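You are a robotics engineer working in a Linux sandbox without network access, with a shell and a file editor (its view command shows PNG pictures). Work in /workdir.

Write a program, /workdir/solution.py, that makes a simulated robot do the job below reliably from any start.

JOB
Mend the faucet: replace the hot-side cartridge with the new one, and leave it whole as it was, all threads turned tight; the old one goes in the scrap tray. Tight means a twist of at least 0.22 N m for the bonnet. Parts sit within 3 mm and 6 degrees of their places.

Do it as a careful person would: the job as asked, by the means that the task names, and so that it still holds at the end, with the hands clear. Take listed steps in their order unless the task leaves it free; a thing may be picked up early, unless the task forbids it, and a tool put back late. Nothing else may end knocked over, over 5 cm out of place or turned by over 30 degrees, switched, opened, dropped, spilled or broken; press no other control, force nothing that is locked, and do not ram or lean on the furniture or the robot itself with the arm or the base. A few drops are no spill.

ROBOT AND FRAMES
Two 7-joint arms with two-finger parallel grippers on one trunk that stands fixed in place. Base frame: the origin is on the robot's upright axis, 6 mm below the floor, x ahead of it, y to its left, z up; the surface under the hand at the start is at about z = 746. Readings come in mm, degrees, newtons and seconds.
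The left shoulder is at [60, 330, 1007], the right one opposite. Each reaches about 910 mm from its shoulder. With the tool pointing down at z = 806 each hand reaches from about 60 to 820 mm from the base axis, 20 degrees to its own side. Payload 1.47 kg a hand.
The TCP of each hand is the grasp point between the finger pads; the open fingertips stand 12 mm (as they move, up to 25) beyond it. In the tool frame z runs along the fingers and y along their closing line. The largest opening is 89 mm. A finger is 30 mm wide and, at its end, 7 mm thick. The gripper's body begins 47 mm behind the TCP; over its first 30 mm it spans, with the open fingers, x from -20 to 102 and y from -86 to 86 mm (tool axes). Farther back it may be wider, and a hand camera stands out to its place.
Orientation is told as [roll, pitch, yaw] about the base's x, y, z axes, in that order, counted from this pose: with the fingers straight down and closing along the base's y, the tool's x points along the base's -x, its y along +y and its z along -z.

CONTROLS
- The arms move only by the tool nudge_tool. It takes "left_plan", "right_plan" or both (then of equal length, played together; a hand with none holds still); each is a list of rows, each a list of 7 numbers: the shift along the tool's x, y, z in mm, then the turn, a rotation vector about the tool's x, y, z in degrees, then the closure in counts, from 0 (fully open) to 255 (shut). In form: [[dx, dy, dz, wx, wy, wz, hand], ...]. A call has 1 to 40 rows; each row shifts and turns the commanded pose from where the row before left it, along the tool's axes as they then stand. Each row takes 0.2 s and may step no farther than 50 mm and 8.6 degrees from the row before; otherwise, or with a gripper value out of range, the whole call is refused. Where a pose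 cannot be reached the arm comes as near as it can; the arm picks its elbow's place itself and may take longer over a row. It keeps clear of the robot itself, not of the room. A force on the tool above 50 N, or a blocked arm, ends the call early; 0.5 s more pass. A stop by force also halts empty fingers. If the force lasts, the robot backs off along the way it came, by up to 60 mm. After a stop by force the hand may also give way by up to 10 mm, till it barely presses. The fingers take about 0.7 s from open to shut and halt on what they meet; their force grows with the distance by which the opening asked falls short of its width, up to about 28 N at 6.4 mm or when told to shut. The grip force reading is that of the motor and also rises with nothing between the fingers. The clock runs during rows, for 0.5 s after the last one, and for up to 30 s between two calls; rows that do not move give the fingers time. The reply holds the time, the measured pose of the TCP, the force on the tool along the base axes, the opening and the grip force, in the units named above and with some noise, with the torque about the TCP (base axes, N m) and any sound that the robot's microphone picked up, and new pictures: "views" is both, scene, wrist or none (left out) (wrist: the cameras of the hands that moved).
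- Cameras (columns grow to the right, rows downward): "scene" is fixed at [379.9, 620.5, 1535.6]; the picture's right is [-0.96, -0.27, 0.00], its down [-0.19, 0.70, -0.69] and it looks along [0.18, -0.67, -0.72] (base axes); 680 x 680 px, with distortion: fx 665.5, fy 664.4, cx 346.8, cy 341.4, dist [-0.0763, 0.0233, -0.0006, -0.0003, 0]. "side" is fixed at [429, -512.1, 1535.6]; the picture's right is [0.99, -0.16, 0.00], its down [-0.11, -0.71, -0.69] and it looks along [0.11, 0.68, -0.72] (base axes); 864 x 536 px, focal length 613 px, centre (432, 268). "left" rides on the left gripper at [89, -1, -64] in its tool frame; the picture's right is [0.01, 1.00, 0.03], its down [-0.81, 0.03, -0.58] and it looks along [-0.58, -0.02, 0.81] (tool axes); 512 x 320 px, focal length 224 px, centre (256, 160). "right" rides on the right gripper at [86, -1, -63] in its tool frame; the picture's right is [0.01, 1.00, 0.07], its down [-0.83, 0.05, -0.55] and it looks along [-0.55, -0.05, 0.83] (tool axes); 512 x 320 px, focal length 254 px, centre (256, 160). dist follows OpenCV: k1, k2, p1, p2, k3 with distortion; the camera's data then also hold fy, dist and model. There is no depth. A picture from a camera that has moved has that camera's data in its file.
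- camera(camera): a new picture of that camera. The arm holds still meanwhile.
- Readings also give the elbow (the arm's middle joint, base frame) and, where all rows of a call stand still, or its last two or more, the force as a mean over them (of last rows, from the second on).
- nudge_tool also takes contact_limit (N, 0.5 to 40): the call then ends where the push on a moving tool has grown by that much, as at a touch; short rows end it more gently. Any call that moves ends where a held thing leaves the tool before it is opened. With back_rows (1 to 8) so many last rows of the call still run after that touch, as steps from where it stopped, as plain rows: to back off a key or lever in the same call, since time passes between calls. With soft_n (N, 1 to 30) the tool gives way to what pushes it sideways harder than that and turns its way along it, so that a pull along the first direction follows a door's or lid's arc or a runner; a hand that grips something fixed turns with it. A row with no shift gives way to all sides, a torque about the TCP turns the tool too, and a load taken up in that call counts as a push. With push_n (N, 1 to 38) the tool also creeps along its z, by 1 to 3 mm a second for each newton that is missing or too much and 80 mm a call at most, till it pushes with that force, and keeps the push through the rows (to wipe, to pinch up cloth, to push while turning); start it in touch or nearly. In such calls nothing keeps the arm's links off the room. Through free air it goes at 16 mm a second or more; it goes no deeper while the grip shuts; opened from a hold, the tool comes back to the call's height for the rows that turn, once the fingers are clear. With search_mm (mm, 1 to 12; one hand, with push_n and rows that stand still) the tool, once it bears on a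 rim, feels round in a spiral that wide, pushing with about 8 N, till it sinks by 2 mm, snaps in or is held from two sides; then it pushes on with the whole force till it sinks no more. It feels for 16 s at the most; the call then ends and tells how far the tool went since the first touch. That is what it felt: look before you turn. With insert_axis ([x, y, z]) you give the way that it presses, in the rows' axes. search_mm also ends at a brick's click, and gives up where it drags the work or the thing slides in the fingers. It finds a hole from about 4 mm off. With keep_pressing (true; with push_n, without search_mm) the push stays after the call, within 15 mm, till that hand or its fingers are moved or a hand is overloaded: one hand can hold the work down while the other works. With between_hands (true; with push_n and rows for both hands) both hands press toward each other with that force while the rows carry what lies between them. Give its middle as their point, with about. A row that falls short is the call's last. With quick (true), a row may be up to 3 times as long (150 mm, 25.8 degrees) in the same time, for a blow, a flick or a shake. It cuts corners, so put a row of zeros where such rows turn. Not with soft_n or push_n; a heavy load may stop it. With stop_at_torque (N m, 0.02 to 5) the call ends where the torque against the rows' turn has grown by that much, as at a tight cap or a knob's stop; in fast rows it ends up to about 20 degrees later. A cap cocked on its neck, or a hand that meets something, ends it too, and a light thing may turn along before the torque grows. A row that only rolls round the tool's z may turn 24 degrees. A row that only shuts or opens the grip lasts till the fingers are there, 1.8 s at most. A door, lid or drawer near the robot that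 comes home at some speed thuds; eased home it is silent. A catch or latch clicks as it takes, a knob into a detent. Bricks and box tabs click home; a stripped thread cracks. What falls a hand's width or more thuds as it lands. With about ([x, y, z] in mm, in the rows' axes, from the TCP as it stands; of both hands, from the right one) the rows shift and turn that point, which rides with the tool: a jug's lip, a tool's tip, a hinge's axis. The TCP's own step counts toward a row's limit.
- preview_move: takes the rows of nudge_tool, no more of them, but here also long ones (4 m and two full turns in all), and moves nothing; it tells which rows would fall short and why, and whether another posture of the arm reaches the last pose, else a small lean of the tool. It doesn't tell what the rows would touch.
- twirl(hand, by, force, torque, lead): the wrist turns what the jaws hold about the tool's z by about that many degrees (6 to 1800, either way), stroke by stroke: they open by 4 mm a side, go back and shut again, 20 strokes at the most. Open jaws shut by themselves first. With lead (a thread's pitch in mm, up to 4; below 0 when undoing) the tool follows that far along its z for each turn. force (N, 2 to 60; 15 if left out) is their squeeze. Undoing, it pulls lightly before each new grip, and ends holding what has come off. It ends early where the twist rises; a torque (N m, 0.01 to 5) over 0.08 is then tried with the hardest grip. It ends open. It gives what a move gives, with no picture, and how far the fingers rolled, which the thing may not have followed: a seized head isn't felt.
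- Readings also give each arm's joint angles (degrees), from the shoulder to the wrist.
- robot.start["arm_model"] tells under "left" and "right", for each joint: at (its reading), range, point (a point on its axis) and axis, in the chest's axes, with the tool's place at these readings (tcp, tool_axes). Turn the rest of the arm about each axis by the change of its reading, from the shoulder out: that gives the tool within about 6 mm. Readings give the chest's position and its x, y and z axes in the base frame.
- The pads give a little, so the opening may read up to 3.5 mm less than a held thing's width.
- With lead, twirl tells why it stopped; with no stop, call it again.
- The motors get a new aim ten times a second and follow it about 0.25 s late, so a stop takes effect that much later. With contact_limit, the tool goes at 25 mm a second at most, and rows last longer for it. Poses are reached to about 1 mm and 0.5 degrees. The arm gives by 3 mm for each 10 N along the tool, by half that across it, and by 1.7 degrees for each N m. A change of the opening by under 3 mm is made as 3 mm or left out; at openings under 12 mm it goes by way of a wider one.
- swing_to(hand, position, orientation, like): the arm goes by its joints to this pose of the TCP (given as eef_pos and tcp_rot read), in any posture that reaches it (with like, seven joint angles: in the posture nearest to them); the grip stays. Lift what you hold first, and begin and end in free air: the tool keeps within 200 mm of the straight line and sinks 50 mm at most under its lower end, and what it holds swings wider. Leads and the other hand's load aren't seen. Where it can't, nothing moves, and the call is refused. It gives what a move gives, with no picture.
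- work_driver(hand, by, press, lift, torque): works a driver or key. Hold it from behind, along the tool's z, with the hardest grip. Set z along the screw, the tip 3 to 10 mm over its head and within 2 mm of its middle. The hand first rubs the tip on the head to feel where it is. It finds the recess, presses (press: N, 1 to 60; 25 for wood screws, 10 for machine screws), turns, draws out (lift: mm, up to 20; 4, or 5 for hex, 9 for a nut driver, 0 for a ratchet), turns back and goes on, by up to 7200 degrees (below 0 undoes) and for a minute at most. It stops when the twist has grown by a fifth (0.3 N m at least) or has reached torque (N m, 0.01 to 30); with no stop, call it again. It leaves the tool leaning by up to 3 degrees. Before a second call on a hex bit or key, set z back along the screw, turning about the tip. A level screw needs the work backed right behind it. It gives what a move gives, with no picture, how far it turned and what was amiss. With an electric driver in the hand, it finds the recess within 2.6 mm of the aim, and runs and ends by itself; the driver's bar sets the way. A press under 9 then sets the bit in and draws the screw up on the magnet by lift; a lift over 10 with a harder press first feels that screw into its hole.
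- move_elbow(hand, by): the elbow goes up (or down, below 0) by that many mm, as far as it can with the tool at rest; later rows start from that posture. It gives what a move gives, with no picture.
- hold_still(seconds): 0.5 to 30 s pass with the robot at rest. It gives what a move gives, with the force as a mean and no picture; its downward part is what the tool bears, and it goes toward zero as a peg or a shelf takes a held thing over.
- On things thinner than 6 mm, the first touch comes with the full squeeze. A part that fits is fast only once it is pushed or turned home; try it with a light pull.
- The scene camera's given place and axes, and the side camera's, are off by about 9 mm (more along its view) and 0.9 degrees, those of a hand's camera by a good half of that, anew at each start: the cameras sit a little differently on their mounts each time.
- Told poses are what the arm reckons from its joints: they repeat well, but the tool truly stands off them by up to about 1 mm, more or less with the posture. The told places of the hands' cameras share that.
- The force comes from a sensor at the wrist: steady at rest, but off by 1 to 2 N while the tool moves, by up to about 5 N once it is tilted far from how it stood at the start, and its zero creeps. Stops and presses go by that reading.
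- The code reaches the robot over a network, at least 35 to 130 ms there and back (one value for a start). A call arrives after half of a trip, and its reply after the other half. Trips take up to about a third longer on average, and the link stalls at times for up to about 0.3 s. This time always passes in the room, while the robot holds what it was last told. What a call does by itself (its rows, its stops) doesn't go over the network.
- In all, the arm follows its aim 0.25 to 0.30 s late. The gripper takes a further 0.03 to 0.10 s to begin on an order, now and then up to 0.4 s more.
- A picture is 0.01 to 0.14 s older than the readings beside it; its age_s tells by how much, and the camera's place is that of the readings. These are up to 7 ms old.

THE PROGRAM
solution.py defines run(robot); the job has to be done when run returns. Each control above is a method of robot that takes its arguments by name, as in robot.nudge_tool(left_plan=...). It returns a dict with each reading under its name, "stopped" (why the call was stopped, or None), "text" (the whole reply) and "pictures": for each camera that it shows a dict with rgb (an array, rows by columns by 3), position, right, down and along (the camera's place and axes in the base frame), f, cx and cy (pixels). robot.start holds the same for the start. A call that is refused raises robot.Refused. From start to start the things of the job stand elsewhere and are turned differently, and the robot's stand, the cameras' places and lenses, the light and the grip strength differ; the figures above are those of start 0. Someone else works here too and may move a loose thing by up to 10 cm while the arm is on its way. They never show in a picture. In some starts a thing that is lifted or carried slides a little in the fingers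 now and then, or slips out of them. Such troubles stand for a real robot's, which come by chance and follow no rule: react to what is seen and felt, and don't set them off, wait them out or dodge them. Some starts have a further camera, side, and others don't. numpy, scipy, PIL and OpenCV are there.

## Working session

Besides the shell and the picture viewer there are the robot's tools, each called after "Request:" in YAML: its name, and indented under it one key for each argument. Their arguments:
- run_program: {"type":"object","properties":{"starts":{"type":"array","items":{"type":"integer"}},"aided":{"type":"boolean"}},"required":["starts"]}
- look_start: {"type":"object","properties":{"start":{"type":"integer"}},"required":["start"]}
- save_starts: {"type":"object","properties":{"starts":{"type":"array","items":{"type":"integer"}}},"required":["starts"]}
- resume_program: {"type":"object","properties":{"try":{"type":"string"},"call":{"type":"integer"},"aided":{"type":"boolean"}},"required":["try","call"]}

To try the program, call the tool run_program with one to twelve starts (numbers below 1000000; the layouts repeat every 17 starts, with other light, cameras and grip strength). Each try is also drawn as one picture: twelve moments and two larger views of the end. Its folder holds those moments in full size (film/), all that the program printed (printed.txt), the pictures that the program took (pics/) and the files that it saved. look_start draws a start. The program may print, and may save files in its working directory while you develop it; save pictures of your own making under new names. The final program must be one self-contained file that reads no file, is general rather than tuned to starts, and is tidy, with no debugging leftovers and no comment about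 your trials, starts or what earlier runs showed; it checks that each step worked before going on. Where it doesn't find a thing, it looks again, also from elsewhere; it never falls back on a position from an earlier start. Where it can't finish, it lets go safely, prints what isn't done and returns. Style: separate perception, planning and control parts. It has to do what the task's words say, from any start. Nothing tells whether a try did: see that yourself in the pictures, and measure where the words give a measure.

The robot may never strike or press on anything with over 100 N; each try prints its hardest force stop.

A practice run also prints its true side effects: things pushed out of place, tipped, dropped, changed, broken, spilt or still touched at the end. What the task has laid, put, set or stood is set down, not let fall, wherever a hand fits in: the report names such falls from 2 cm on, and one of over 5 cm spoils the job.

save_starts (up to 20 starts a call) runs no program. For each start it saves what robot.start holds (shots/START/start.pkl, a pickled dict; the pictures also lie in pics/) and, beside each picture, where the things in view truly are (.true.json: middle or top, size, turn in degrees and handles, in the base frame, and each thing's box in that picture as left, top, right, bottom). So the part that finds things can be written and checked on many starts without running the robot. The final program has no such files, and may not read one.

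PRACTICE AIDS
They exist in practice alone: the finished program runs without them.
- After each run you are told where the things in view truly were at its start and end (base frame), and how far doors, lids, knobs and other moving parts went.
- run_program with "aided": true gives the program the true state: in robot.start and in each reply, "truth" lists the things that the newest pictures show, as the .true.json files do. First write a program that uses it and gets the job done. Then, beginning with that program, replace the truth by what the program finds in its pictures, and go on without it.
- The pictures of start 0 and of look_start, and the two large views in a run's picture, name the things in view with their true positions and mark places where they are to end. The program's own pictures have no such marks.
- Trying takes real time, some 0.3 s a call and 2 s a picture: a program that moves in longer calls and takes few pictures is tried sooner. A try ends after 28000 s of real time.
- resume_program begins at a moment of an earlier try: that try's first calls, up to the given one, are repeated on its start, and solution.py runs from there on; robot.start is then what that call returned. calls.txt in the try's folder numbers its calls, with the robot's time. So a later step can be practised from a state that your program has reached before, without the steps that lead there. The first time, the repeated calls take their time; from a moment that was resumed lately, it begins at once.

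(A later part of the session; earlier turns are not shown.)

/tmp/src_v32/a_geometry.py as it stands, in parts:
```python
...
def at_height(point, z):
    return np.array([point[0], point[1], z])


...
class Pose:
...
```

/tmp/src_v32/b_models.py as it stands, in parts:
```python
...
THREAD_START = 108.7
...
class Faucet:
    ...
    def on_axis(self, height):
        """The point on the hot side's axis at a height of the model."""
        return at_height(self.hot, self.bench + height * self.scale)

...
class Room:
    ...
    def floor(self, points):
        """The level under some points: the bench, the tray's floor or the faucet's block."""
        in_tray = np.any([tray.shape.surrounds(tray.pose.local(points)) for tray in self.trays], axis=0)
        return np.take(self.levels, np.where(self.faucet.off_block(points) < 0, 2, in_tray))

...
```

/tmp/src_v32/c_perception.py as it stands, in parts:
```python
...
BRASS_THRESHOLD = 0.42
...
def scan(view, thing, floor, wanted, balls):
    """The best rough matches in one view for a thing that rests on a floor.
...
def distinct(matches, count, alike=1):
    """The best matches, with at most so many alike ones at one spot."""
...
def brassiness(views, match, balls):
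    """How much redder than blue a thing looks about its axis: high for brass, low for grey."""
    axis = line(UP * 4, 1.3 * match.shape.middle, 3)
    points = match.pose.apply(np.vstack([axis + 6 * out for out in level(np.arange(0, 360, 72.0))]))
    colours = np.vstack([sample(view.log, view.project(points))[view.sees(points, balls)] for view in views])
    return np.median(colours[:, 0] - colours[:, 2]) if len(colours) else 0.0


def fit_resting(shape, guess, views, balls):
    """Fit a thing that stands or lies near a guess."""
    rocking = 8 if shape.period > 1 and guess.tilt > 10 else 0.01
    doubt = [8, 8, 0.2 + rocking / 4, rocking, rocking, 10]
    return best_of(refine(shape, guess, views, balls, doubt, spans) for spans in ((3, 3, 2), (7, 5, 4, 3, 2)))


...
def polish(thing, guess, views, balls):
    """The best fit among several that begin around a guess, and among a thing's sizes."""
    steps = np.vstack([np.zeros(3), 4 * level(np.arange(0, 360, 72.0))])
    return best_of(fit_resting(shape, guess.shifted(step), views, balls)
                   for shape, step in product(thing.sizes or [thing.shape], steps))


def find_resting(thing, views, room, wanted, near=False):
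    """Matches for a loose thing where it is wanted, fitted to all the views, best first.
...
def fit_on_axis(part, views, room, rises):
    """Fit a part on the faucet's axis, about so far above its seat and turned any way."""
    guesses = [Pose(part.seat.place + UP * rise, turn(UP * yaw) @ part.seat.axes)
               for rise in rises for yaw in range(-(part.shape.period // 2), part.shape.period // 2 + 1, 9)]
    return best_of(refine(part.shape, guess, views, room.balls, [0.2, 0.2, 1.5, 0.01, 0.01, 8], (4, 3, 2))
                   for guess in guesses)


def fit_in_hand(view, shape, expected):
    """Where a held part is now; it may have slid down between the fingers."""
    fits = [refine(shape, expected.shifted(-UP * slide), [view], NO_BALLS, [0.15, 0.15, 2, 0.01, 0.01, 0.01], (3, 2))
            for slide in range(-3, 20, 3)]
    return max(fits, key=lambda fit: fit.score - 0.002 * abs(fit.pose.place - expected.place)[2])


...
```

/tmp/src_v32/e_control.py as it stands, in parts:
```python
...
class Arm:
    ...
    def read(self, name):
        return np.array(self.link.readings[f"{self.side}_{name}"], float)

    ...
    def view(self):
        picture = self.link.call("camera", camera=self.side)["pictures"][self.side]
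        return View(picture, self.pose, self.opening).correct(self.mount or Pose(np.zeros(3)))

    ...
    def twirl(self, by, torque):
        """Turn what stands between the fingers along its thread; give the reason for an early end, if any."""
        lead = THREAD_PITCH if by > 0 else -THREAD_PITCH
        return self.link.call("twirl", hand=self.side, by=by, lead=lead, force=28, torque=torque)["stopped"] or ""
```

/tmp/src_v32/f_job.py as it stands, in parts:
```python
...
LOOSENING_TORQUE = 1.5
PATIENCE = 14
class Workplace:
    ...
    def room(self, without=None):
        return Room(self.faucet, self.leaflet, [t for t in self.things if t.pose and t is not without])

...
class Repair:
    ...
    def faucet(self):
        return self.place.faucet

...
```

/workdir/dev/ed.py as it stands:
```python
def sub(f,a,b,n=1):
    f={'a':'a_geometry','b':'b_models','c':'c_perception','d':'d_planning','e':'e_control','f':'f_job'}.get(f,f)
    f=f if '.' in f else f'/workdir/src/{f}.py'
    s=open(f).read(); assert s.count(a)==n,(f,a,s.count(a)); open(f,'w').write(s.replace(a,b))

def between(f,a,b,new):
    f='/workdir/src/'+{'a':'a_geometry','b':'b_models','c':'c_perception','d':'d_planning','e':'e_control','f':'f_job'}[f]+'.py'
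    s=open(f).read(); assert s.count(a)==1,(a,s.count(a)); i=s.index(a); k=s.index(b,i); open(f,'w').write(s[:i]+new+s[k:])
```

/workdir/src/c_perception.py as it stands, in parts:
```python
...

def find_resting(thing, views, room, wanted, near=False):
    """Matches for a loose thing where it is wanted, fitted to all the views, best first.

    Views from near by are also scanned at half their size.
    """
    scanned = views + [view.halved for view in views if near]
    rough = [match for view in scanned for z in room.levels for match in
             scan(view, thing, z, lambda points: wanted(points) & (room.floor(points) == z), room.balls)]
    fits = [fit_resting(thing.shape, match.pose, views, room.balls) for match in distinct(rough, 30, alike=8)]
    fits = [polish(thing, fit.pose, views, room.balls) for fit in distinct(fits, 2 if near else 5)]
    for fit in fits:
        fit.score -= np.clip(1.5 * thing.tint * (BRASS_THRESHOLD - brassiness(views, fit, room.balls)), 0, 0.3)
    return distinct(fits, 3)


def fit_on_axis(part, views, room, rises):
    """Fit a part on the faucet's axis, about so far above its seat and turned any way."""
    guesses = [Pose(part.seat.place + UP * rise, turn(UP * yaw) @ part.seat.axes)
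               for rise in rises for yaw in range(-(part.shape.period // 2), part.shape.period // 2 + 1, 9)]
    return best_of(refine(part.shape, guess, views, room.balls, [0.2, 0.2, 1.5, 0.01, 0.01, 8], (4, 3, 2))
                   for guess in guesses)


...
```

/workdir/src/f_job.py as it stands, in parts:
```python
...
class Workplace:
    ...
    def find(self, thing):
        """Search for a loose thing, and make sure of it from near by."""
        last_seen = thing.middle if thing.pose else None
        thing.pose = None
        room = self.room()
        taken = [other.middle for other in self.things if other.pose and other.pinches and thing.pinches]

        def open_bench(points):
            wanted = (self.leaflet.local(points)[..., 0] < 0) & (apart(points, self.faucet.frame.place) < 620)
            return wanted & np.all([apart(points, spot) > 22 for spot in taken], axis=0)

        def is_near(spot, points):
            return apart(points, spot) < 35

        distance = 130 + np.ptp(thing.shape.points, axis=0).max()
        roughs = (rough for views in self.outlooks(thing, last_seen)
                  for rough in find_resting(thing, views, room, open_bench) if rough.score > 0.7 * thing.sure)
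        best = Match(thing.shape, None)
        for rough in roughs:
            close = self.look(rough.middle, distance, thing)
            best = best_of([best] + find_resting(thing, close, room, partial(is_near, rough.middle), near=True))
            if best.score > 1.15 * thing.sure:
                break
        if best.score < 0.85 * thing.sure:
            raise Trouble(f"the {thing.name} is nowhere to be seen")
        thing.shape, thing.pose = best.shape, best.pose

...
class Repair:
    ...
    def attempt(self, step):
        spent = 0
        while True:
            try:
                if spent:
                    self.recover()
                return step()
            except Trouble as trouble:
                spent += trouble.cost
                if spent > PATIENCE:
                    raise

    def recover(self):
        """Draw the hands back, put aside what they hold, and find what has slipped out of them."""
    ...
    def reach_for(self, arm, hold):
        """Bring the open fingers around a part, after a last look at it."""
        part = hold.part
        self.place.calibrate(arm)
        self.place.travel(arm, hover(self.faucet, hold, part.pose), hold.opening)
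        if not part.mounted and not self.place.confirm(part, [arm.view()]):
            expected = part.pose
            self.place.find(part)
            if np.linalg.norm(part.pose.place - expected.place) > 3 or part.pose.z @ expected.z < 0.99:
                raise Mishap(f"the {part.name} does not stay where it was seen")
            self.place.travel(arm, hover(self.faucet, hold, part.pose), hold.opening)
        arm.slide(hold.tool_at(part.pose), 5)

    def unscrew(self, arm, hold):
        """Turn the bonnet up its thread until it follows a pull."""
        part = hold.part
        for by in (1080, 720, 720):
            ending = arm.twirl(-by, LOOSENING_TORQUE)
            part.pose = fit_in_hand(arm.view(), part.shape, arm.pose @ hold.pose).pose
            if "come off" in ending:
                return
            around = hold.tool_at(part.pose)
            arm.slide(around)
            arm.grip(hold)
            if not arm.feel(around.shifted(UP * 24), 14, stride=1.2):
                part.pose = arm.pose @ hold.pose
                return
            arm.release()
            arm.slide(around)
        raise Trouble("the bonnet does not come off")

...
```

```bash
cd /workdir && sed -n 288,338p src/c_perception.py; cat dev/ed.py; cat build.sh; grep -n "THREAD_START\|THREAD_PITCH\|BONNET_SEAT" src/*.py
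```

```text
    quality = likeness[np.arange(len(miss)), column] * (np.abs(miss) < span - 0.4)
    seen = view.sees(pose.apply(points), balls)
    return pose.apply(points)[seen], normals[seen], miss[seen], quality[seen], seen.mean()


def refine(shape, guess, views, balls, doubt, spans=(4, 3, 2, 2)):
    """Fit a shape's pose to the edges in some views.

    doubt is how far the guess may be off along and about the base's axes.
    """
    pivot = guess.apply(shape.middle)
    prior = np.diag(1 / np.square(doubt, dtype=float))
    change, pose = np.zeros(6), guess
    for span in spans:
        normal, pull = prior.copy(), -prior @ change
        for view in views:
            points, normals, miss, quality, _ = edge_offsets(view, shape, pose, balls, span)
            arms = points - pose.apply(shape.middle)
            motions = list(np.eye(3)) + [np.cross(np.radians(axis), arms) for axis in np.eye(3)]
            pixels = view.project(points)
            slopes = np.array([np.sum((view.project(points + m) - pixels) * normals, axis=1) for m in motions])
            weights = 0.3 * quality / (1 + (3 * miss / span) ** 2)
            normal += (slopes * weights) @ slopes.T
            pull += slopes @ (weights * miss)
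        change += np.linalg.solve(normal, pull)
        turned = turn(change[3:]) @ guess.axes
        pose = Pose(pivot + change[:3] - turned @ shape.middle, turned)
    return Match(shape, pose, support(shape, pose, views, balls))


def support(shape, pose, views, balls):
    """From 0 to 1, how much of a shape's visible contour lies on edges, in its weakest direction."""
    agreed = shown = 0.0
    for view in views:
        _, normals, miss, quality, share = edge_offsets(view, shape, pose, balls, 3)
        if share > 0.15:
            slack = max(1.2, 0.8 / view.pixel_size(pose.place))
            on_edge = quality * np.exp(-0.5 * (miss / slack) ** 2)
            agreed += share * eigvalsh(normals.T * on_edge @ normals, normals.T @ normals + np.eye(2))[0]
            shown += share
    return agreed / max(shown, 0.4)


def brassiness(views, match, balls):
    """How much redder than blue a thing looks about its axis: high for brass, low for grey."""
    axis = line(UP * 4, 1.3 * match.shape.middle, 3)
    points = match.pose.apply(np.vstack([axis + 6 * out for out in level(np.arange(0, 360, 72.0))]))
    colours = np.vstack([sample(view.log, view.project(points))[view.sees(points, balls)] for view in views])
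    return np.median(colours[:, 0] - colours[:, 2]) if len(colours) else 0.0


def sub(f,a,b,n=1):
    f={'a':'a_geometry','b':'b_models','c':'c_perception','d':'d_planning','e':'e_control','f':'f_job'}.get(f,f)
    f=f if '.' in f else f'/workdir/src/{f}.py'
    s=open(f).read(); assert s.count(a)==n,(f,a,s.count(a)); open(f,'w').write(s.replace(a,b))

def between(f,a,b,new):
    f='/workdir/src/'+{'a':'a_geometry','b':'b_models','c':'c_perception','d':'d_planning','e':'e_control','f':'f_job'}[f]+'.py'
    s=open(f).read(); assert s.count(a)==1,(a,s.count(a)); i=s.index(a); k=s.index(b,i); open(f,'w').write(s[:i]+new+s[k:])
#!/bin/bash
# usage: build.sh [extra dev files]
cd /workdir; cat src/*.py "$@" > solution.py; python -c "import ast;ast.parse(open('/workdir/solution.py').read())"; wc -l solution.py
src/b_models.py:11:BONNET_SEAT = 103.0
src/b_models.py:12:THREAD_START = 108.7
src/b_models.py:23:THREAD_PITCH = 2.2
src/e_control.py:179:        lead = THREAD_PITCH if by > 0 else -THREAD_PITCH
src/f_job.py:295:        for part, height in ((self.handle, HANDLE_SEAT), (self.bonnet, BONNET_SEAT), (self.old, CARTRIDGE_SEAT)):
src/f_job.py:471:        end = self.faucet.on_axis(THREAD_START) if part is self.bonnet else goal.place
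```

```bash
cd /workdir && cat > /tmp/e.py <<'EOF'
exec(open('dev/ed.py').read())
between('c','def find_resting(','def fit_on_axis(','''def find_resting(thing, views, room, wanted, hints=()):
    """Matches for a loose thing where it is wanted, fitted to all the views, best first.

    Hints are poses found from afar. With them, the views are from near by and are also scanned at half their size.
    """
    if not views:
        return []
    scanned = views + [view.halved for view in views if hints]
    rough = [match for view in scanned for z in room.levels for match in
             scan(view, thing, z, lambda points: wanted(points) & (room.floor(points) == z), room.balls)]
    fits = [fit_resting(thing.shape, match.pose, views, room.balls) for match in distinct(rough, 30, alike=8)]
    guesses = [*hints, *(fit.pose for fit in distinct(fits, 2 if hints else 5))]
    fits = [polish(thing, guess, views, room.balls) for guess in guesses]
    for fit in fits:
        fit.score -= np.clip(1.5 * thing.tint * (BRASS_THRESHOLD - brassiness(views, fit, room.balls)), 0, 0.3)
    return distinct(fits, 3)


''')
sub('f','partial(is_near, rough.middle), near=True))','partial(is_near, rough.middle), [rough.pose]))')
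sub('f','''        part = hold.part
        for by in (1080, 720, 720):
            ending = arm.twirl(-by, LOOSENING_TORQUE)
            part.pose = fit_in_hand(arm.view(), part.shape, arm.pose @ hold.pose).pose
            if "come off" in ending:
                return
            around''','''        part, free = hold.part, self.faucet.on_axis(THREAD_START)[2]
        for by in (1080, 720, 720):
            ending = arm.twirl(-by, LOOSENING_TORQUE)
            led = arm.pose @ hold.pose
            if "come off" in ending:
                part.pose = Pose(at_height(led.place, np.clip(led.place[2], free + 3, free + 7)), led.axes)
                return
            part.pose = Pose(at_height(led.place, min(led.place[2], free)), led.axes)
            around''')
sub('f','''"""Turn the bonnet up its thread until it follows a pull."""''','''"""Turn the bonnet up its thread until it follows a pull. It rises with the hand only to the thread's end."""''')
sub('f','''                spent += trouble.cost
                if spent > PATIENCE:
                    raise
''','''                spent += trouble.cost
                if spent > PATIENCE:
                    raise
                print(f"Trying again, because {trouble}.")
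''')
EOF
python /tmp/e.py && ./build.sh dev/harness.py && grep -n "class Hold" -A45 src/d_planning.py; ./lg.sh 055_start1025 'twirl' 260 | head -20
```

```text
1971 solution.py
134:class Hold:
135-    """A part between the fingers: its pose in the tool frame, its width there, and the opening that frees it.
136-
137-    In a rough hold the part may turn as the fingers shut.
138-    """
139-    part: Thing
140-    pose: Pose
141-    width: float
142-    opening: float
143-    rough: bool = False
144-
145-    @property
146-    def lean(self):
147-        """By how much the tool leans when the part is upright."""
148-        return np.copysign(180 - self.pose.tilt, self.pose.z[0])
149-
150-    @property
151-    def is_straight(self):
152-        return abs(self.lean) < 0.5
153-
154-    def tool_at(self, part_pose):
155-        return part_pose @ self.pose.inverse()
156-
157-
158-def pad_on(point, axes, lean, width, floor, least_share=0.0):
159-    """The tool's pose that has a point between the pads and keeps above a floor, or None.
160-
161-    The point lies at a share of the way from the TCP to the pads' edge.
162-    """
163-    pads = corners(finger_boxes(width)[[0, 4]])
164-    to_edge = axes @ [np.clip(-lean / 2, -15, 15), 0, fingertip(width)]
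165-    share = max((point[2] + (pads @ axes[2]).min() - floor) / to_edge[2], least_share)
166-    return Pose(point - share * to_edge, axes) if share < 0.78 else None
167-
168-
169-def holds(part, pinch, slack=GRIP_SLACKS[0]):
170-    """The ways to take a part by a pinch as it stands or lies, with the fingers opened by some slack."""
171-    floor = part.foot + pinch.shoulder + 2.5
172-    for yaw, sign in product(pinch.yaws, (1, -1)):
173-        turned = part.pose @ Pose(np.zeros(3), turn(UP * yaw))
174-        point, closing = turned.apply(pinch.point), sign * turned.axes[:, 1]
175-        slope, slant = abs(closing[2]), turn(swing(level(bearing(closing)), closing))
176-        for lean in pinch.leans if slope < 0.3 else ():
177-            axes = slant @ tool_pose(point, bearing(closing) - 90, lean).axes
178-            tool = pad_on(point, axes, lean, pinch.width, floor + slope * slack / 2)
179-            if tool:
#82 t308 unscrew>twirl by=-1080 lead=-2.2 force=28 torque=1.5 [704.9 164.5 889.7] [0.5 -0.7 -20.3] F [0.2 0. 0.5] w 66.3 j-27,164 fingers rolled: -970.0 strokes: 6
#89 t362 unscrew>twirl by=-720 lead=-2.2 force=28 torque=1.5 [705. 164.9 885.1] [0.4 -0.1 -30.1] F [0.3 0.2 -1.2] w 43.5 j-24,155 fingers rolled: -530.0 strokes: 4 stopped: it has come off its thread and is still held
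#274 t925 tighten_bonnet>twirl by=900 lead=2.2 force=28 torque=0.4 [704.5 165. 883.9] [0.1 0.1 29.9] F [-0.2 0.1 0.5] w 66.0 j23,-127 fingers rolled: 900.0 strokes: 6
#276 t962 tighten_bonnet>twirl by=360 lead=2.2 force=28 torque=0.4 [704.9 165.2 881.4] [0.3 0.1 90.7] F [-0.3 0. 0.3] w 65.3 j13,-70 fingers rolled: 310.0 strokes: 4 stopped: the twist at the wrist rose to the torque asked for
```

Request:
run_program:
  starts: [1025,1035,1036,1037,1038,1039,1040,1041,1042,1043,1044,1045]
  aided: true

```text
start 1025: the program ran to its end; ended at 811 s after 247 calls; force stops 0; side effects: none; picture: runs/056_start1025/film.png
truly, at the start (base frame, mm): new cartridge middle [685.0, 257.0, 784.0], turned -17.0 degrees; bonnet middle [704.0, 165.0, 875.0], turned -90.0 degrees; hot cross handle middle [704.0, 165.0, 912.0], turned -90.0 degrees; bonnet middle [703.0, -43.0, 875.0], turned -90.0 degrees; cold cross handle middle [703.0, -43.0, 912.0], turned -90.0 degrees; scrap dish top [597.0, -191.0, 754.0], turned -76.0 degrees; scrap tray middle [597.0, -191.0, 761.0], turned -76.0 degrees
truly, at the end (base frame, mm): new cartridge middle [705.0, 165.0, 879.0], turned -16.0 degrees; bonnet middle [704.0, 165.0, 875.0], turned 117.0 degrees; hot cross handle middle [704.0, 165.0, 912.0], turned -91.0 degrees; bonnet middle [703.0, -43.0, 875.0], turned -90.0 degrees; cold cross handle middle [703.0, -43.0, 912.0], turned -90.0 degrees; hot-side cartridge middle [596.0, -193.0, 789.0], turned -121.0 degrees; scrap dish top [597.0, -191.0, 754.0], turned -76.0 degrees
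 handle slipped |  new cartridge slipped | The faucet is mended. | END real 813 s cpu 104

start 1035: the program ran to its end; ended at 647 s after 213 calls; force stops 0; side effects: none; picture: runs/056_start1035/film.png
truly, at the start (base frame, mm): new cartridge middle [557.0, 317.0, 763.0], turned 91.0 degrees; bonnet middle [640.0, 112.0, 851.0], turned -62.0 degrees; hot cross handle middle [640.0, 112.0, 884.0], turned -86.0 degrees; bonnet middle [652.0, -84.0, 849.0], turned -86.0 degrees; cold cross handle middle [652.0, -84.0, 884.0], turned -86.0 degrees; scrap dish top [554.0, -242.0, 734.0], turned -67.0 degrees; dark slat middle [602.0, -649.0, 738.0], turned -168.0 degrees; dark slat middle [545.0, -528.0, 738.0], turned -173.0 degrees; dark slat middle [618.0, -692.0, 738.0], turned -168.0 degrees; dark slat middle [616.0, -572.0, 738.0], turned -176.0 degrees; slatted base middle [659.0, -817.0, 789.0], turned -86.0 degrees
truly, at the end (base frame, mm): new cartridge middle [640.0, 112.0, 853.0], turned 71.0 degrees; bonnet middle [640.0, 112.0, 849.0], turned -47.0 degrees; hot cross handle middle [640.0, 112.0, 884.0], turned -88.0 degrees; bonnet middle [652.0, -84.0, 849.0], turned -86.0 degrees; cold cross handle middle [652.0, -84.0, 884.0], turned -86.0 degrees; dark slat middle [545.0, -528.0, 738.0], turned -173.0 degrees
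The faucet is mended. | END real 667 s cpu 67

start 1036: the program ran to its end; ended at 619 s after 200 calls; force stops 0; side effects: none; picture: runs/056_start1036/film.png
truly, at the start (base frame, mm): new cartridge middle [490.0, 42.0, 768.0], turned 68.0 degrees; bonnet middle [660.0, 184.0, 865.0], turned 148.0 degrees; hot cross handle middle [660.0, 184.0, 902.0], turned -93.0 degrees; bonnet middle [649.0, -33.0, 863.0], turned -93.0 degrees; cold cross handle middle [649.0, -33.0, 902.0], turned -93.0 degrees; scrap dish top [530.0, -153.0, 736.0], turned -91.0 degrees; scrap tray middle [530.0, -153.0, 744.0], turned -91.0 degrees
truly, at the end (base frame, mm): new cartridge middle [660.0, 184.0, 868.0], turned 86.0 degrees; bonnet middle [660.0, 184.0, 863.0], turned -17.0 degrees; hot cross handle middle [660.0, 184.0, 902.0], turned -91.0 degrees; bonnet middle [649.0, -33.0, 863.0], turned -93.0 degrees; cold cross handle middle [649.0, -33.0, 902.0], turned -93.0 degrees; scrap dish top [530.0, -153.0, 736.0], turned -91.0 degrees; dark slat middle [556.0, -503.0, 739.0], turned 177.0 degrees; dark slat middle [558.0, -457.0, 739.0], turned 177.0 degrees; dark slat middle [553.0, -549.0, 739.0], turned 177.0 degrees
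The faucet is mended. | END real 663 s cpu 78

start 1037: the program ran to its end; ended at 643 s after 201 calls; force stops 0; side effects: none; picture: runs/056_start1037/film.png
truly, at the start (base frame, mm): new cartridge middle [479.0, 150.0, 782.0], turned 15.0 degrees; bonnet middle [634.0, 226.0, 876.0], turned -137.0 degrees; hot cross handle middle [634.0, 226.0, 912.0], turned -87.0 degrees; bonnet middle [646.0, 15.0, 874.0], turned -87.0 degrees; cold cross handle middle [646.0, 15.0, 912.0], turned -87.0 degrees; scrap dish top [540.0, -120.0, 750.0], turned -70.0 degrees
truly, at the end (base frame, mm): new cartridge middle [634.0, 226.0, 878.0], turned 16.0 degrees; bonnet middle [634.0, 226.0, 874.0], turned 166.0 degrees; hot cross handle middle [634.0, 226.0, 912.0], turned -88.0 degrees; bonnet middle [646.0, 15.0, 874.0], turned -87.0 degrees; cold cross handle middle [646.0, 15.0, 912.0], turned -87.0 degrees; hot-side cartridge middle [539.0, -121.0, 786.0], turned -123.0 degrees; scrap dish top [540.0, -120.0, 750.0], turned -70.0 degrees
The faucet is mended. | END real 693 s cpu 83

start 1038: the program ran to its end; ended at 614 s after 196 calls; force stops 0; side effects: none; picture: runs/056_start1038/film.png
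truly, at the start (base frame, mm): new cartridge middle [431.0, 109.0, 786.0], turned 169.0 degrees; bonnet middle [694.0, 169.0, 883.0], turned 53.0 degrees; hot cross handle middle [694.0, 169.0, 921.0], turned -94.0 degrees; bonnet middle [680.0, -51.0, 882.0], turned -94.0 degrees; cold cross handle middle [680.0, -51.0, 921.0], turned -94.0 degrees; scrap dish top [582.0, -165.0, 753.0], turned -79.0 degrees; scrap tray middle [582.0, -165.0, 760.0], turned -79.0 degrees
truly, at the end (base frame, mm): new cartridge middle [695.0, 169.0, 887.0], turned -171.0 degrees; bonnet middle [694.0, 169.0, 882.0], turned -123.0 degrees; hot cross handle middle [694.0, 169.0, 921.0], turned -93.0 degrees; bonnet middle [680.0, -51.0, 882.0], turned -94.0 degrees; cold cross handle middle [680.0, -51.0, 921.0], turned -94.0 degrees; hot-side cartridge middle [583.0, -165.0, 790.0], turned -118.0 degrees; scrap dish top [582.0, -165.0, 753.0], turned -79.0 degrees; dark slat middle [570.0, -515.0, 756.0], turned 177.0 degrees; dark slat middle [579.0, -472.0, 756.0], turned 176.0 degrees; dark slat middle [573.0, -564.0, 756.0], turned 176.0 degrees
The faucet is mended. | END real 682 s cpu 72

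start 1039: the program ran to its end; ended at 671 s after 209 calls; force stops 0; side effects: none; picture: runs/056_start1039/film.png
truly, at the start (base frame, mm): new cartridge middle [724.0, -32.0, 763.0], turned -143.0 degrees; bonnet middle [658.0, 94.0, 848.0], turned 126.0 degrees; hot cross handle middle [658.0, 94.0, 881.0], turned -92.0 degrees; bonnet middle [652.0, -97.0, 847.0], turned -92.0 degrees; cold cross handle middle [652.0, -97.0, 881.0], turned -92.0 degrees; scrap dish top [548.0, -210.0, 735.0], turned -73.0 degrees; scrap tray middle [548.0, -210.0, 742.0], turned -73.0 degrees
truly, at the end (base frame, mm): new cartridge middle [659.0, 94.0, 851.0], turned -116.0 degrees; bonnet middle [658.0, 94.0, 847.0], turned -80.0 degrees; hot cross handle middle [658.0, 94.0, 881.0], turned -93.0 degrees; bonnet middle [652.0, -97.0, 847.0], turned -92.0 degrees; cold cross handle middle [652.0, -97.0, 881.0], turned -92.0 degrees; hot-side cartridge middle [549.0, -209.0, 767.0], turned -134.0 degrees; scrap dish top [548.0, -210.0, 735.0], turned -73.0 degrees
The faucet is mended. | END real 693 s cpu 73

start 1040: the program ran to its end; ended at 733 s after 242 calls; force stops 1, the hardest at 50 N; side effects: none; picture: runs/056_start1040/film.png
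truly, at the start (base frame, mm): new cartridge middle [520.0, 213.0, 767.0], turned -90.0 degrees; bonnet middle [634.0, 159.0, 858.0], turned -13.0 degrees; hot cross handle middle [634.0, 159.0, 894.0], turned -90.0 degrees; bonnet middle [633.0, -47.0, 857.0], turned -90.0 degrees; cold cross handle middle [633.0, -47.0, 894.0], turned -90.0 degrees; scrap dish top [551.0, -177.0, 736.0], turned -76.0 degrees; dark slat middle [536.0, -646.0, 739.0], turned 176.0 degrees; dark slat middle [561.0, -572.0, 739.0], turned 180.0 degrees; slatted base middle [587.0, -773.0, 791.0], turned -90.0 degrees; dark slat middle [558.0, -501.0, 739.0], turned -168.0 degrees
truly, at the end (base frame, mm): new cartridge middle [634.0, 160.0, 861.0], turned -89.0 degrees; bonnet middle [634.0, 159.0, 857.0], turned 51.0 degrees; hot cross handle middle [634.0, 159.0, 894.0], turned -92.0 degrees; bonnet middle [633.0, -47.0, 857.0], turned -90.0 degrees; cold cross handle middle [633.0, -47.0, 894.0], turned -90.0 degrees; hot-side cartridge middle [555.0, -181.0, 771.0], turned -115.0 degrees; scrap dish top [551.0, -177.0, 736.0], turned -76.0 degrees; dark slat middle [551.0, -445.0, 739.0], turned -175.0 degrees; dark slat middle [558.0, -501.0, 739.0], turned -168.0 degrees; dark slat middle [548.0, -374.0, 739.0], turned -171.0 degrees
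The faucet is mended. | END real 754 s cpu 66

start 1041: the program ran to its end; ended at 789 s after 231 calls; force stops 0; side effects: none; picture: runs/056_start1041/film.png
truly, at the start (base frame, mm): new cartridge middle [447.0, 185.0, 780.0], turned -120.0 degrees; bonnet middle [678.0, 170.0, 871.0], turned -84.0 degrees; hot cross handle middle [678.0, 170.0, 908.0], turned -84.0 degrees; bonnet middle [699.0, -37.0, 871.0], turned -84.0 degrees; cold cross handle middle [699.0, -37.0, 908.0], turned -84.0 degrees; scrap dish top [610.0, -200.0, 749.0], turned -88.0 degrees
truly, at the end (base frame, mm): new cartridge middle [678.0, 170.0, 875.0], turned -120.0 degrees; bonnet middle [678.0, 170.0, 871.0], turned -166.0 degrees; hot cross handle middle [678.0, 170.0, 908.0], turned -84.0 degrees; bonnet middle [699.0, -37.0, 871.0], turned -84.0 degrees; cold cross handle middle [699.0, -37.0, 908.0], turned -84.0 degrees; hot-side cartridge middle [611.0, -202.0, 784.0], turned -112.0 degrees; scrap dish top [610.0, -200.0, 749.0], turned -88.0 degrees
The faucet is mended. | END real 805 s cpu 89

start 1042: the program ran to its end; ended at 681 s after 202 calls; force stops 0; side effects: none; picture: runs/056_start1042/film.png
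truly, at the start (base frame, mm): new cartridge middle [685.0, 258.0, 784.0], turned -17.0 degrees; bonnet middle [704.0, 165.0, 875.0], turned -90.0 degrees; hot cross handle middle [704.0, 165.0, 912.0], turned -90.0 degrees; bonnet middle [703.0, -43.0, 875.0], turned -90.0 degrees; cold cross handle middle [703.0, -43.0, 912.0], turned -90.0 degrees; scrap dish top [597.0, -191.0, 754.0], turned -76.0 degrees; scrap tray middle [597.0, -191.0, 761.0], turned -76.0 degrees
truly, at the end (base frame, mm): new cartridge middle [703.0, 165.0, 879.0], turned -17.0 degrees; bonnet middle [704.0, 165.0, 875.0], turned -156.0 degrees; hot cross handle middle [704.0, 165.0, 912.0], turned -90.0 degrees; bonnet middle [703.0, -43.0, 875.0], turned -90.0 degrees; cold cross handle middle [703.0, -43.0, 912.0], turned -90.0 degrees; hot-side cartridge middle [597.0, -193.0, 789.0], turned -120.0 degrees; scrap dish top [597.0, -191.0, 754.0], turned -76.0 degrees
The faucet is mended. | END real 745 s cpu 72

start 1043: the program ran to its end; ended at 595 s after 195 calls; force stops 0; side effects: none; picture: runs/056_start1043/film.png
truly, at the start (base frame, mm): new cartridge middle [613.0, 298.0, 776.0], turned 53.0 degrees; bonnet middle [677.0, 47.0, 871.0], turned 77.0 degrees; hot cross handle middle [677.0, 47.0, 908.0], turned -96.0 degrees; bonnet middle [654.0, -165.0, 870.0], turned -96.0 degrees; cold cross handle middle [654.0, -165.0, 908.0], turned -96.0 degrees; scrap dish top [528.0, -118.0, 745.0], turned -105.0 degrees; dark slat middle [495.0, -726.0, 748.0], turned 176.0 degrees; dark slat middle [527.0, -677.0, 748.0], turned 174.0 degrees; dark slat middle [532.0, -631.0, 748.0], turned 174.0 degrees; dark slat middle [537.0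, -586.0, 748.0], turned 174.0 degrees; slatted base middle [534.0, -880.0, 799.0], turned -96.0 degrees; acorn cap middle [648.0, -713.0, 751.0], turned 115.0 degrees; acorn cap middle [629.0, -555.0, 751.0], turned 39.0 degrees; dark slat middle [587.0, -496.0, 748.0], turned -153.0 degrees; acorn cap middle [716.0, -662.0, 751.0], turned 96.0 degrees
truly, at the end (base frame, mm): new cartridge middle [677.0, 46.0, 874.0], turned 34.0 degrees; bonnet middle [677.0, 47.0, 870.0], turned -49.0 degrees; hot cross handle middle [677.0, 47.0, 908.0], turned -97.0 degrees; bonnet middle [654.0, -165.0, 870.0], turned -96.0 degrees; cold cross handle middle [654.0, -165.0, 908.0], turned -96.0 degrees; hot-side cartridge middle [529.0, -118.0, 780.0], turned -71.0 degrees; scrap dish top [528.0, -118.0, 745.0], turned -105.0 degrees; dark slat middle [537.0, -586.0, 748.0], turned 174.0 degrees; dark slat middle [532.0, -631.0, 748.0], turned 174.0 degrees; dark slat middle [587.0, -496.0, 748.0], turned -153.0 degrees
The faucet is mended. | END real 649 s cpu 64

start 1044: the program ran to its end; ended at 875 s after 270 calls; force stops 0; side effects: none; picture: runs/056_start1044/film.png
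truly, at the start (base frame, mm): new cartridge middle [561.0, 191.0, 775.0], turned -82.0 degrees; bonnet middle [655.0, 90.0, 860.0], turned 16.0 degrees; hot cross handle middle [655.0, 90.0, 895.0], turned -94.0 degrees; bonnet middle [643.0, -104.0, 860.0], turned -94.0 degrees; cold cross handle middle [643.0, -104.0, 895.0], turned -94.0 degrees; scrap dish top [552.0, -251.0, 746.0], turned -99.0 degrees; scrap tray middle [552.0, -251.0, 754.0], turned -99.0 degrees
truly, at the end (base frame, mm): new cartridge middle [656.0, 90.0, 864.0], turned -109.0 degrees; bonnet middle [655.0, 90.0, 860.0], turned 117.0 degrees; hot cross handle middle [655.0, 90.0, 895.0], turned -93.0 degrees; bonnet middle [643.0, -104.0, 860.0], turned -94.0 degrees; cold cross handle middle [643.0, -104.0, 895.0], turned -94.0 degrees; scrap dish top [552.0, -251.0, 746.0], turned -99.0 degrees; dark slat middle [523.0, -437.0, 749.0], turned -142.0 degrees; dark slat middle [499.0, -594.0, 749.0], turned -172.0 degrees; dark slat middle [549.0, -539.0, 749.0], turned 176.0 degrees
 bonnet slipped |  new cartridge slipped | The faucet is mended. | END real 853 s cpu 82

start 1045: the program ran to its end; ended at 643 s after 205 calls; force stops 0; side effects: none; picture: runs/056_start1045/film.png
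truly, at the start (base frame, mm): new cartridge middle [587.0, 182.0, 768.0], turned -18.0 degrees; bonnet middle [686.0, 119.0, 852.0], turned 24.0 degrees; hot cross handle middle [686.0, 119.0, 885.0], turned -84.0 degrees; bonnet middle [707.0, -69.0, 851.0], turned -84.0 degrees; cold cross handle middle [707.0, -69.0, 885.0], turned -84.0 degrees; scrap dish top [623.0, -210.0, 741.0], turned -67.0 degrees; dark slat middle [681.0, -669.0, 744.0], turned -165.0 degrees; dark slat middle [701.0, -607.0, 744.0], turned -174.0 degrees; dark slat middle [696.0, -562.0, 744.0], turned -174.0 degrees; dark slat middle [691.0, -516.0, 744.0], turned -174.0 degrees; slatted base middle [751.0, -804.0, 795.0], turned -84.0 degrees; dark slat middle [658.0, -423.0, 744.0], turned 147.0 degrees
truly, at the end (base frame, mm): new cartridge middle [687.0, 119.0, 855.0], turned -24.0 degrees; bonnet middle [686.0, 119.0, 851.0], turned 81.0 degrees; hot cross handle middle [686.0, 119.0, 885.0], turned -83.0 degrees; bonnet middle [707.0, -69.0, 851.0], turned -84.0 degrees; cold cross handle middle [707.0, -69.0, 885.0], turned -84.0 degrees; hot-side cartridge middle [630.0, -213.0, 772.0], turned -118.0 degrees; scrap dish top [623.0, -210.0, 741.0], turned -67.0 degrees
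 bonnet slipped | The faucet is mended. | END real 622 s cpu 57
```

```bash
cd /workdir && grep -n "stopped" runs/056_start1040/log.txt | grep -v "TOUCH" | cut -c1-300; grep -n "push\|STEP" runs/056_start1040/log.txt | cut -c1-220 | tail -60
```

```text
109:#78 t338 pick>unscrew>twirl by=-720 lead=-2.2 force=28 torque=1.5 [634.3 160.2 872.9] [   0.2    0.8 -100.1] F [ 0.1  0.2 -0.4] Mz -0.01 w 65.3 j-12,92 fingers rolled: -422.0 strokes: 5 stopped: it turns too hard, or the strokes slip, at about 0.74 N m
219:#140 t462 fit>insert>push left_p=10 [634.4 159.7 888.8] [ -0.6   0.6 120.7] F [-1.5 -0.2  1.4] Mz -0.03 w 8.2 j12,-38 stops so far: 1, the hardest at 50 N stopped in row 5 (left hand): the force on the tool passed its limit at 50 N (the readings are from after the stop); the commanded
305:#192 t645 fit>tighten_bonnet>twirl by=360 lead=2.2 force=28 torque=0.4 [634.  159.7 864.9] [-0.8 -1.1 62.3] F [ 0.  -0.2 -0.3] Mz 0.0 w 65.3 j21,-91 stops so far: 1, the hardest at 50 N fingers rolled: 210.0 strokes: 3 stopped: the twist at the wrist rose to the torque asked for
195:#123 t440 insert>push>shift_aim left_p=4 [634.5 159.2 906.3] [ -0.4   0.3 120.4] F [-0.2  0.1 10.7] Mz 0.0 w 8.2 j12,-38
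197:#124 t441 insert>push>shift_aim left_p=3 [634.6 159.1 902.8] [ -0.4   0.3 120.4] F [-0.3  0.1 10.5] Mz -0.01 w 8.2 j12,-38
199:#125 t443 insert>push>shift_aim left_p=4 [634.2 159.2 900.2] [ -0.5   0.4 120.4] F [ 0.5 -0.4 10.6] Mz -0.02 w 8.2 j12,-38
201:#126 t444 insert>push>shift_aim left_p=4 [634.7 159.2 896.8] [ -0.4   0.3 120.4] F [-0.7 -0.1 10.7] Mz -0.03 w 8.2 j12,-38
203:#127 t446 insert>push>shift_aim left_p=4 [634.3 159.4 893.7] [ -0.4   0.4 120.4] F [ 0.8 -0.8 10.4] Mz -0.01 w 8.2 j12,-38
205:#128 t447 insert>push>shift_aim left_p=4 [634.4 159.3 892.8] [ -0.4   0.2 120.5] F [-0.2  1.1 13.6] Mz -0.03 w 8.2 j12,-38
207:#129 t448 insert>push>shift_aim left_p=3 [634.7 159.3 892.7] [ -0.4   0.2 120.4] F [-3.3  0.9 17.8] Mz -0.02 w 8.2 j12,-38
209:#130 t450 insert>push>shift_aim left_p=4 [634.6 159.3 892.5] [ -0.6   0.6 120.4] F [-0.8  0.4 20.5] Mz -0.02 w 8.2 j12,-38
210:#131 t451 insert>push>shift_aim left_p=3 [634.7 159.3 891.1] [ -0.6   0.7 120.5] F [-0.5  1.4 21.5] Mz -0.01 w 8.2 j12,-38
211:#132 t452 insert>push>shift_aim left_p=3 [634.6 159.2 889.3] [ -0.6   0.8 120.4] F [-0.3  0.2 21.6] Mz -0.02 w 8.2 j12,-38
212:#133 t453 insert>push>shift_aim left_p=3 [634.5 159.2 888.9] [ -0.7   0.8 120.5] F [-0.1  1.2 23.5] Mz 0.0 w 8.2 j12,-38
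213:#134 t454 insert>push>shift_aim left_p=3 [634.5 159.2 888.9] [ -0.7   0.8 120.4] F [-0.7  0.  26.5] Mz 0.01 w 8.2 j12,-38
214:#135 t456 insert>push>shift_aim left_p=3 [634.5 159.2 888.9] [ -0.7   0.8 120.4] F [-2.5  0.6 29.8] Mz 0.01 w 8.2 j12,-38
215:#136 t457 insert>push>shift_aim left_p=3 [634.4 159.2 888.9] [ -0.8   0.8 120.4] F [-0.5  0.5 31.2] Mz -0.01 w 8.2 j12,-38
216:#137 t458 insert>push>shift_aim left_p=3 [634.4 159.2 888.9] [ -0.8   0.9 120.4] F [-1.8  1.  34.3] Mz -0.02 w 8.2 j12,-38
217:#138 t459 insert>push>shift_aim left_p=3 [634.3 159.2 888.9] [ -0.9   0.9 120.4] F [-1.1  0.5 36.3] Mz 0.0 w 8.2 j12,-38
218:#139 t460 insert>push>shift_aim left_p=3 [634.3 159.2 888.9] [ -0.9   1.  120.4] F [-2.8  1.3 39.5] Mz -0.01 w 8.2 j12,-38
219:#140 t462 fit>insert>push left_p=10 [634.4 159.7 888.8] [ -0.6   0.6 120.7] F [-1.5 -0.2  1.4] Mz -0.03 w 8.2 j12,-38 stops so far: 1, the hardest at 50 N stopped in row 5 (left hand): the force on the tool passed it
221:#141 t464 insert>push>shift_aim left_p=8 [641.1 158.2 920.7] [ -0.9   0.8 120.7] F [-0.3  0.1 -1. ] Mz -0.02 w 8.2 j12,-38 stops so far: 1, the hardest at 50 N
233:#147 t472 insert>push>shift_aim left_p=4 [634.4 159.  909.3] [  0.   -0.1 120.1] F [ 0.9 -1.   4.2] Mz -0.01 w 8.2 j12,-39 stops so far: 1, the hardest at 50 N
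234:#148 t474 insert>push>shift_aim left_p=4 [634.9 159.  907.1] [ -0.1  -0.2 120.1] F [-0.1 -0.5  6.4] Mz 0.0 w 8.2 j12,-39 stops so far: 1, the hardest at 50 N
236:#149 t475 insert>push>shift_aim left_p=4 [635.1 159.1 904.4] [ -0.2  -0.2 120.2] F [0.1 0.  7. ] Mz -0.01 w 8.2 j12,-39 stops so far: 1, the hardest at 50 N
238:#150 t476 insert>push>shift_aim left_p=4 [634.9 159.1 904.2] [ -0.3   0.  120.2] F [ 0.2 -0.1 10.5] Mz -0.01 w 8.2 j12,-39 stops so far: 1, the hardest at 50 N
239:#151 t478 insert>push>shift_aim left_p=4 [634.7 158.9 901.3] [ -0.3   0.  120.2] F [-0.1 -0.1 10.5] Mz -0.01 w 8.2 j12,-38 stops so far: 1, the hardest at 50 N
241:#152 t479 insert>push>shift_aim left_p=4 [634.2 159.1 898.9] [ -0.4   0.2 120.1] F [ 0.9 -0.5 10.7] Mz -0.01 w 8.2 j12,-39 stops so far: 1, the hardest at 50 N
243:#153 t481 insert>push>shift_aim left_p=4 [634.8 158.9 895.4] [ -0.3   0.  120.2] F [-0.3  0.  10.8] Mz -0.01 w 8.2 j12,-38 stops so far: 1, the hardest at 50 N
245:#154 t482 insert>push>shift_aim left_p=4 [634.2 159.  892.7] [ -0.4   0.2 120.1] F [ 1.4 -0.8 10.7] Mz -0.01 w 8.2 j12,-38 stops so far: 1, the hardest at 50 N
247:#155 t484 insert>push>shift_aim left_p=4 [634.6 159.  889.3] [ -0.2   0.  120.1] F [-0.7 -0.8 10.6] Mz -0.01 w 8.2 j12,-38 stops so far: 1, the hardest at 50 N
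249:#156 t485 insert>push>shift_aim left_p=4 [634.4 159.1 889.3] [ -0.4   0.2 120.1] F [-0.3 -0.8 14.5] Mz -0.03 w 8.2 j12,-38 stops so far: 1, the hardest at 50 N
250:#157 t486 insert>push>shift_aim left_p=3 [634.4 159.1 889.3] [ -0.5   0.2 120.1] F [-3.   0.2 19.3] Mz -0.01 w 8.2 j12,-38 stops so far: 1, the hardest at 50 N
252:#158 t487 insert>push>shift_aim left_p=3 [634.3 159.2 889.2] [ -0.6   0.3 120.2] F [-1.9  0.6 20.8] Mz -0.03 w 8.2 j12,-38 stops so far: 1, the hardest at 50 N
253:#159 t488 insert>push>shift_aim left_p=3 [634.2 159.3 889. ] [ -0.7   0.5 120.2] F [-2.2  0.7 24.7] Mz -0.04 w 8.2 j12,-38 stops so far: 1, the hardest at 50 N
254:#160 t490 insert>push>shift_aim left_p=3 [634.1 159.4 889. ] [ -0.7   0.5 120.2] F [-2.5  1.7 27.2] Mz -0.03 w 8.2 j12,-38 stops so far: 1, the hardest at 50 N
255:#161 t491 insert>push>shift_aim left_p=3 [633.7 159.7 889. ] [ -0.8   0.7 120.2] F [-1.7  1.2 29.3] Mz -0.04 w 8.2 j12,-38 stops so far: 1, the hardest at 50 N
256:#162 t492 insert>push>shift_aim left_p=3 [633.7 159.7 888.9] [ -0.9   0.7 120.2] F [-3.2  1.8 32.2] Mz -0.03 w 8.2 j12,-38 stops so far: 1, the hardest at 50 N
257:#163 t493 insert>push>shift_aim left_p=3 [633.6 159.8 888.9] [ -1.    0.9 120.2] F [-1.5  1.8 34. ] Mz -0.03 w 8.2 j12,-39 stops so far: 1, the hardest at 50 N
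258:#164 t494 insert>push>shift_aim left_p=3 [633.6 159.8 888.9] [ -1.    0.9 120.2] F [-2.7  2.4 36.9] Mz -0.05 w 8.2 j12,-38 stops so far: 1, the hardest at 50 N
260:#165 t496 insert>push>shift_aim left_p=3 [633.5 160.  888.9] [ -1.    1.1 120.2] F [-2.   2.  37.8] Mz -0.03 w 8.2 j12,-39 stops so far: 1, the hardest at 50 N
262:#166 t498 fit>insert>push left_p=10 [633.2 160.1 888.7] [ -1.1   1.1 120.4] F [-2.1  1.6 37.7] Mz 0.01 w 8.2 j12,-38 stops so far: 1, the hardest at 50 N
264:#167 t500 insert>push>shift_aim left_p=8 [633.8 159.9 888.7] [ -0.2   0.  119.8] F [ 2.9 -1.6  0.1] Mz 0.0 w 8.2 j12,-39 stops so far: 1, the hardest at 50 N
276:STEP screw the bonnet tight
315:STEP press the handle on
343:#216 t693 feel_top>push>shift_aim left_p=4 [634.  158.9 943.1] [ 0.   0.  89.7] F [-0.9 -0.7  4.1] Mz 0.0 w 0.0 j11,-70 stops so far: 1, the hardest at 50 N
345:#217 t694 feel_top>push>shift_aim left_p=4 [633.8 159.4 941. ] [ 0.   0.1 89.7] F [-1.2 -1.   5.7] Mz -0.02 w 0.0 j11,-70 stops so far: 1, the hardest at 50 N
347:#218 t696 feel_top>push>shift_aim left_p=4 [634.2 159.  940.6] [-0.2  0.  89.7] F [-1.4 -0.2 10.3] Mz -0.01 w 0.0 j11,-70 stops so far: 1, the hardest at 50 N
349:#219 t697 feel_top>push>shift_aim left_p=4 [633.7 159.2 938.4] [-0.2  0.  89.7] F [-2.3  0.1 10.3] Mz 0.0 w 0.0 j11,-70 stops so far: 1, the hardest at 50 N
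351:#220 t698 feel_top>push>shift_aim left_p=4 [633.4 158.9 935.5] [-0.2  0.1 89.7] F [-2.6 -0.5 10.9] Mz 0.01 w 0.0 j11,-70 stops so far: 1, the hardest at 50 N
353:#221 t700 feel_top>push>shift_aim left_p=4 [632.9 158.9 933.8] [-0.3  0.1 89.7] F [-3.  -0.2 12.4] Mz 0.0 w 0.0 j11,-70 stops so far: 1, the hardest at 50 N
355:#222 t701 feel_top>push>shift_aim left_p=3 [632.9 158.9 933.8] [-0.4  0.1 89.7] F [-4.6 -0.4 16. ] Mz 0.01 w 0.0 j11,-70 stops so far: 1, the hardest at 50 N
356:#223 t702 feel_top>push>shift_aim left_p=3 [633.  158.9 933.7] [-0.3  0.1 89.6] F [-7.9  0.  20.3] Mz 0.0 w 0.0 j11,-70 stops so far: 1, the hardest at 50 N
357:#224 t704 feel_top>push>shift_aim left_p=4 [632.7 159.  933.7] [-0.8  0.2 89.6] F [-4.7 -1.  22.3] Mz 0.01 w 0.0 j11,-70 stops so far: 1, the hardest at 50 N
358:#225 t705 feel_top>push>shift_aim left_p=3 [632.7 159.  933.7] [-0.8  0.2 89.6] F [-6.2 -0.4 25.2] Mz 0.02 w 0.0 j11,-70 stops so far: 1, the hardest at 50 N
359:#226 t706 feel_top>push>shift_aim left_p=3 [632.6 159.  933.6] [-1.1  0.2 89.6] F [-4.8 -0.5 27. ] Mz 0.01 w 0.0 j11,-70 stops so far: 1, the hardest at 50 N
360:#227 t707 feel_top>push>shift_aim left_p=3 [632.6 159.1 933.6] [-1.2  0.3 89.6] F [-5.1 -1.7 29.7] Mz 0.01 w 0.0 j11,-70 stops so far: 1, the hardest at 50 N
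361:#228 t708 feel_top>push>shift_aim left_p=3 [632.5 159.  933.6] [-1.4  0.3 89.6] F [-5.  -0.6 32.2] Mz 0.0 w 0.0 j11,-70 stops so far: 1, the hardest at 50 N
362:#229 t710 feel_top>push>shift_aim left_p=3 [632.5 159.  933.6] [-1.4  0.3 89.6] F [-6.2 -0.2 35.2] Mz 0.01 w 0.0 j11,-70 stops so far: 1, the hardest at 50 N
363:#230 t711 feel_top>push>shift_aim left_p=3 [632.4 159.1 933.5] [-1.6  0.4 89.6] F [-5.6 -0.7 37.3] Mz 0.01 w 0.0 j11,-70 stops so far: 1, the hardest at 50 N
364:#231 t712 feel_top>push>shift_aim left_p=3 [632.5 159.1 933.4] [-1.6  0.4 89.6] F [-7.  -0.2 40.1] Mz 0.01 w 0.0 j11,-70 stops so far: 1, the hardest at 50 N
365:#232 t715 press_handle>feel_top>push left_p=10 [633.  159.  932.6] [-1.9  0.4 90.1] F [-4.3 -1.7 38. ] Mz 0.13 w 0.0 j11,-69 heard: snap stops so far: 1, the hardest at 50 N
367:#233 t717 feel_top>push>shift_aim left_p=8 [633.5 158.9 932.7] [ 0.1  0.1 90. ] F [-0.7 -0.2  0.5] Mz -0.01 w 0.0 j11,-69 stops so far: 1, the hardest at 50 N
```

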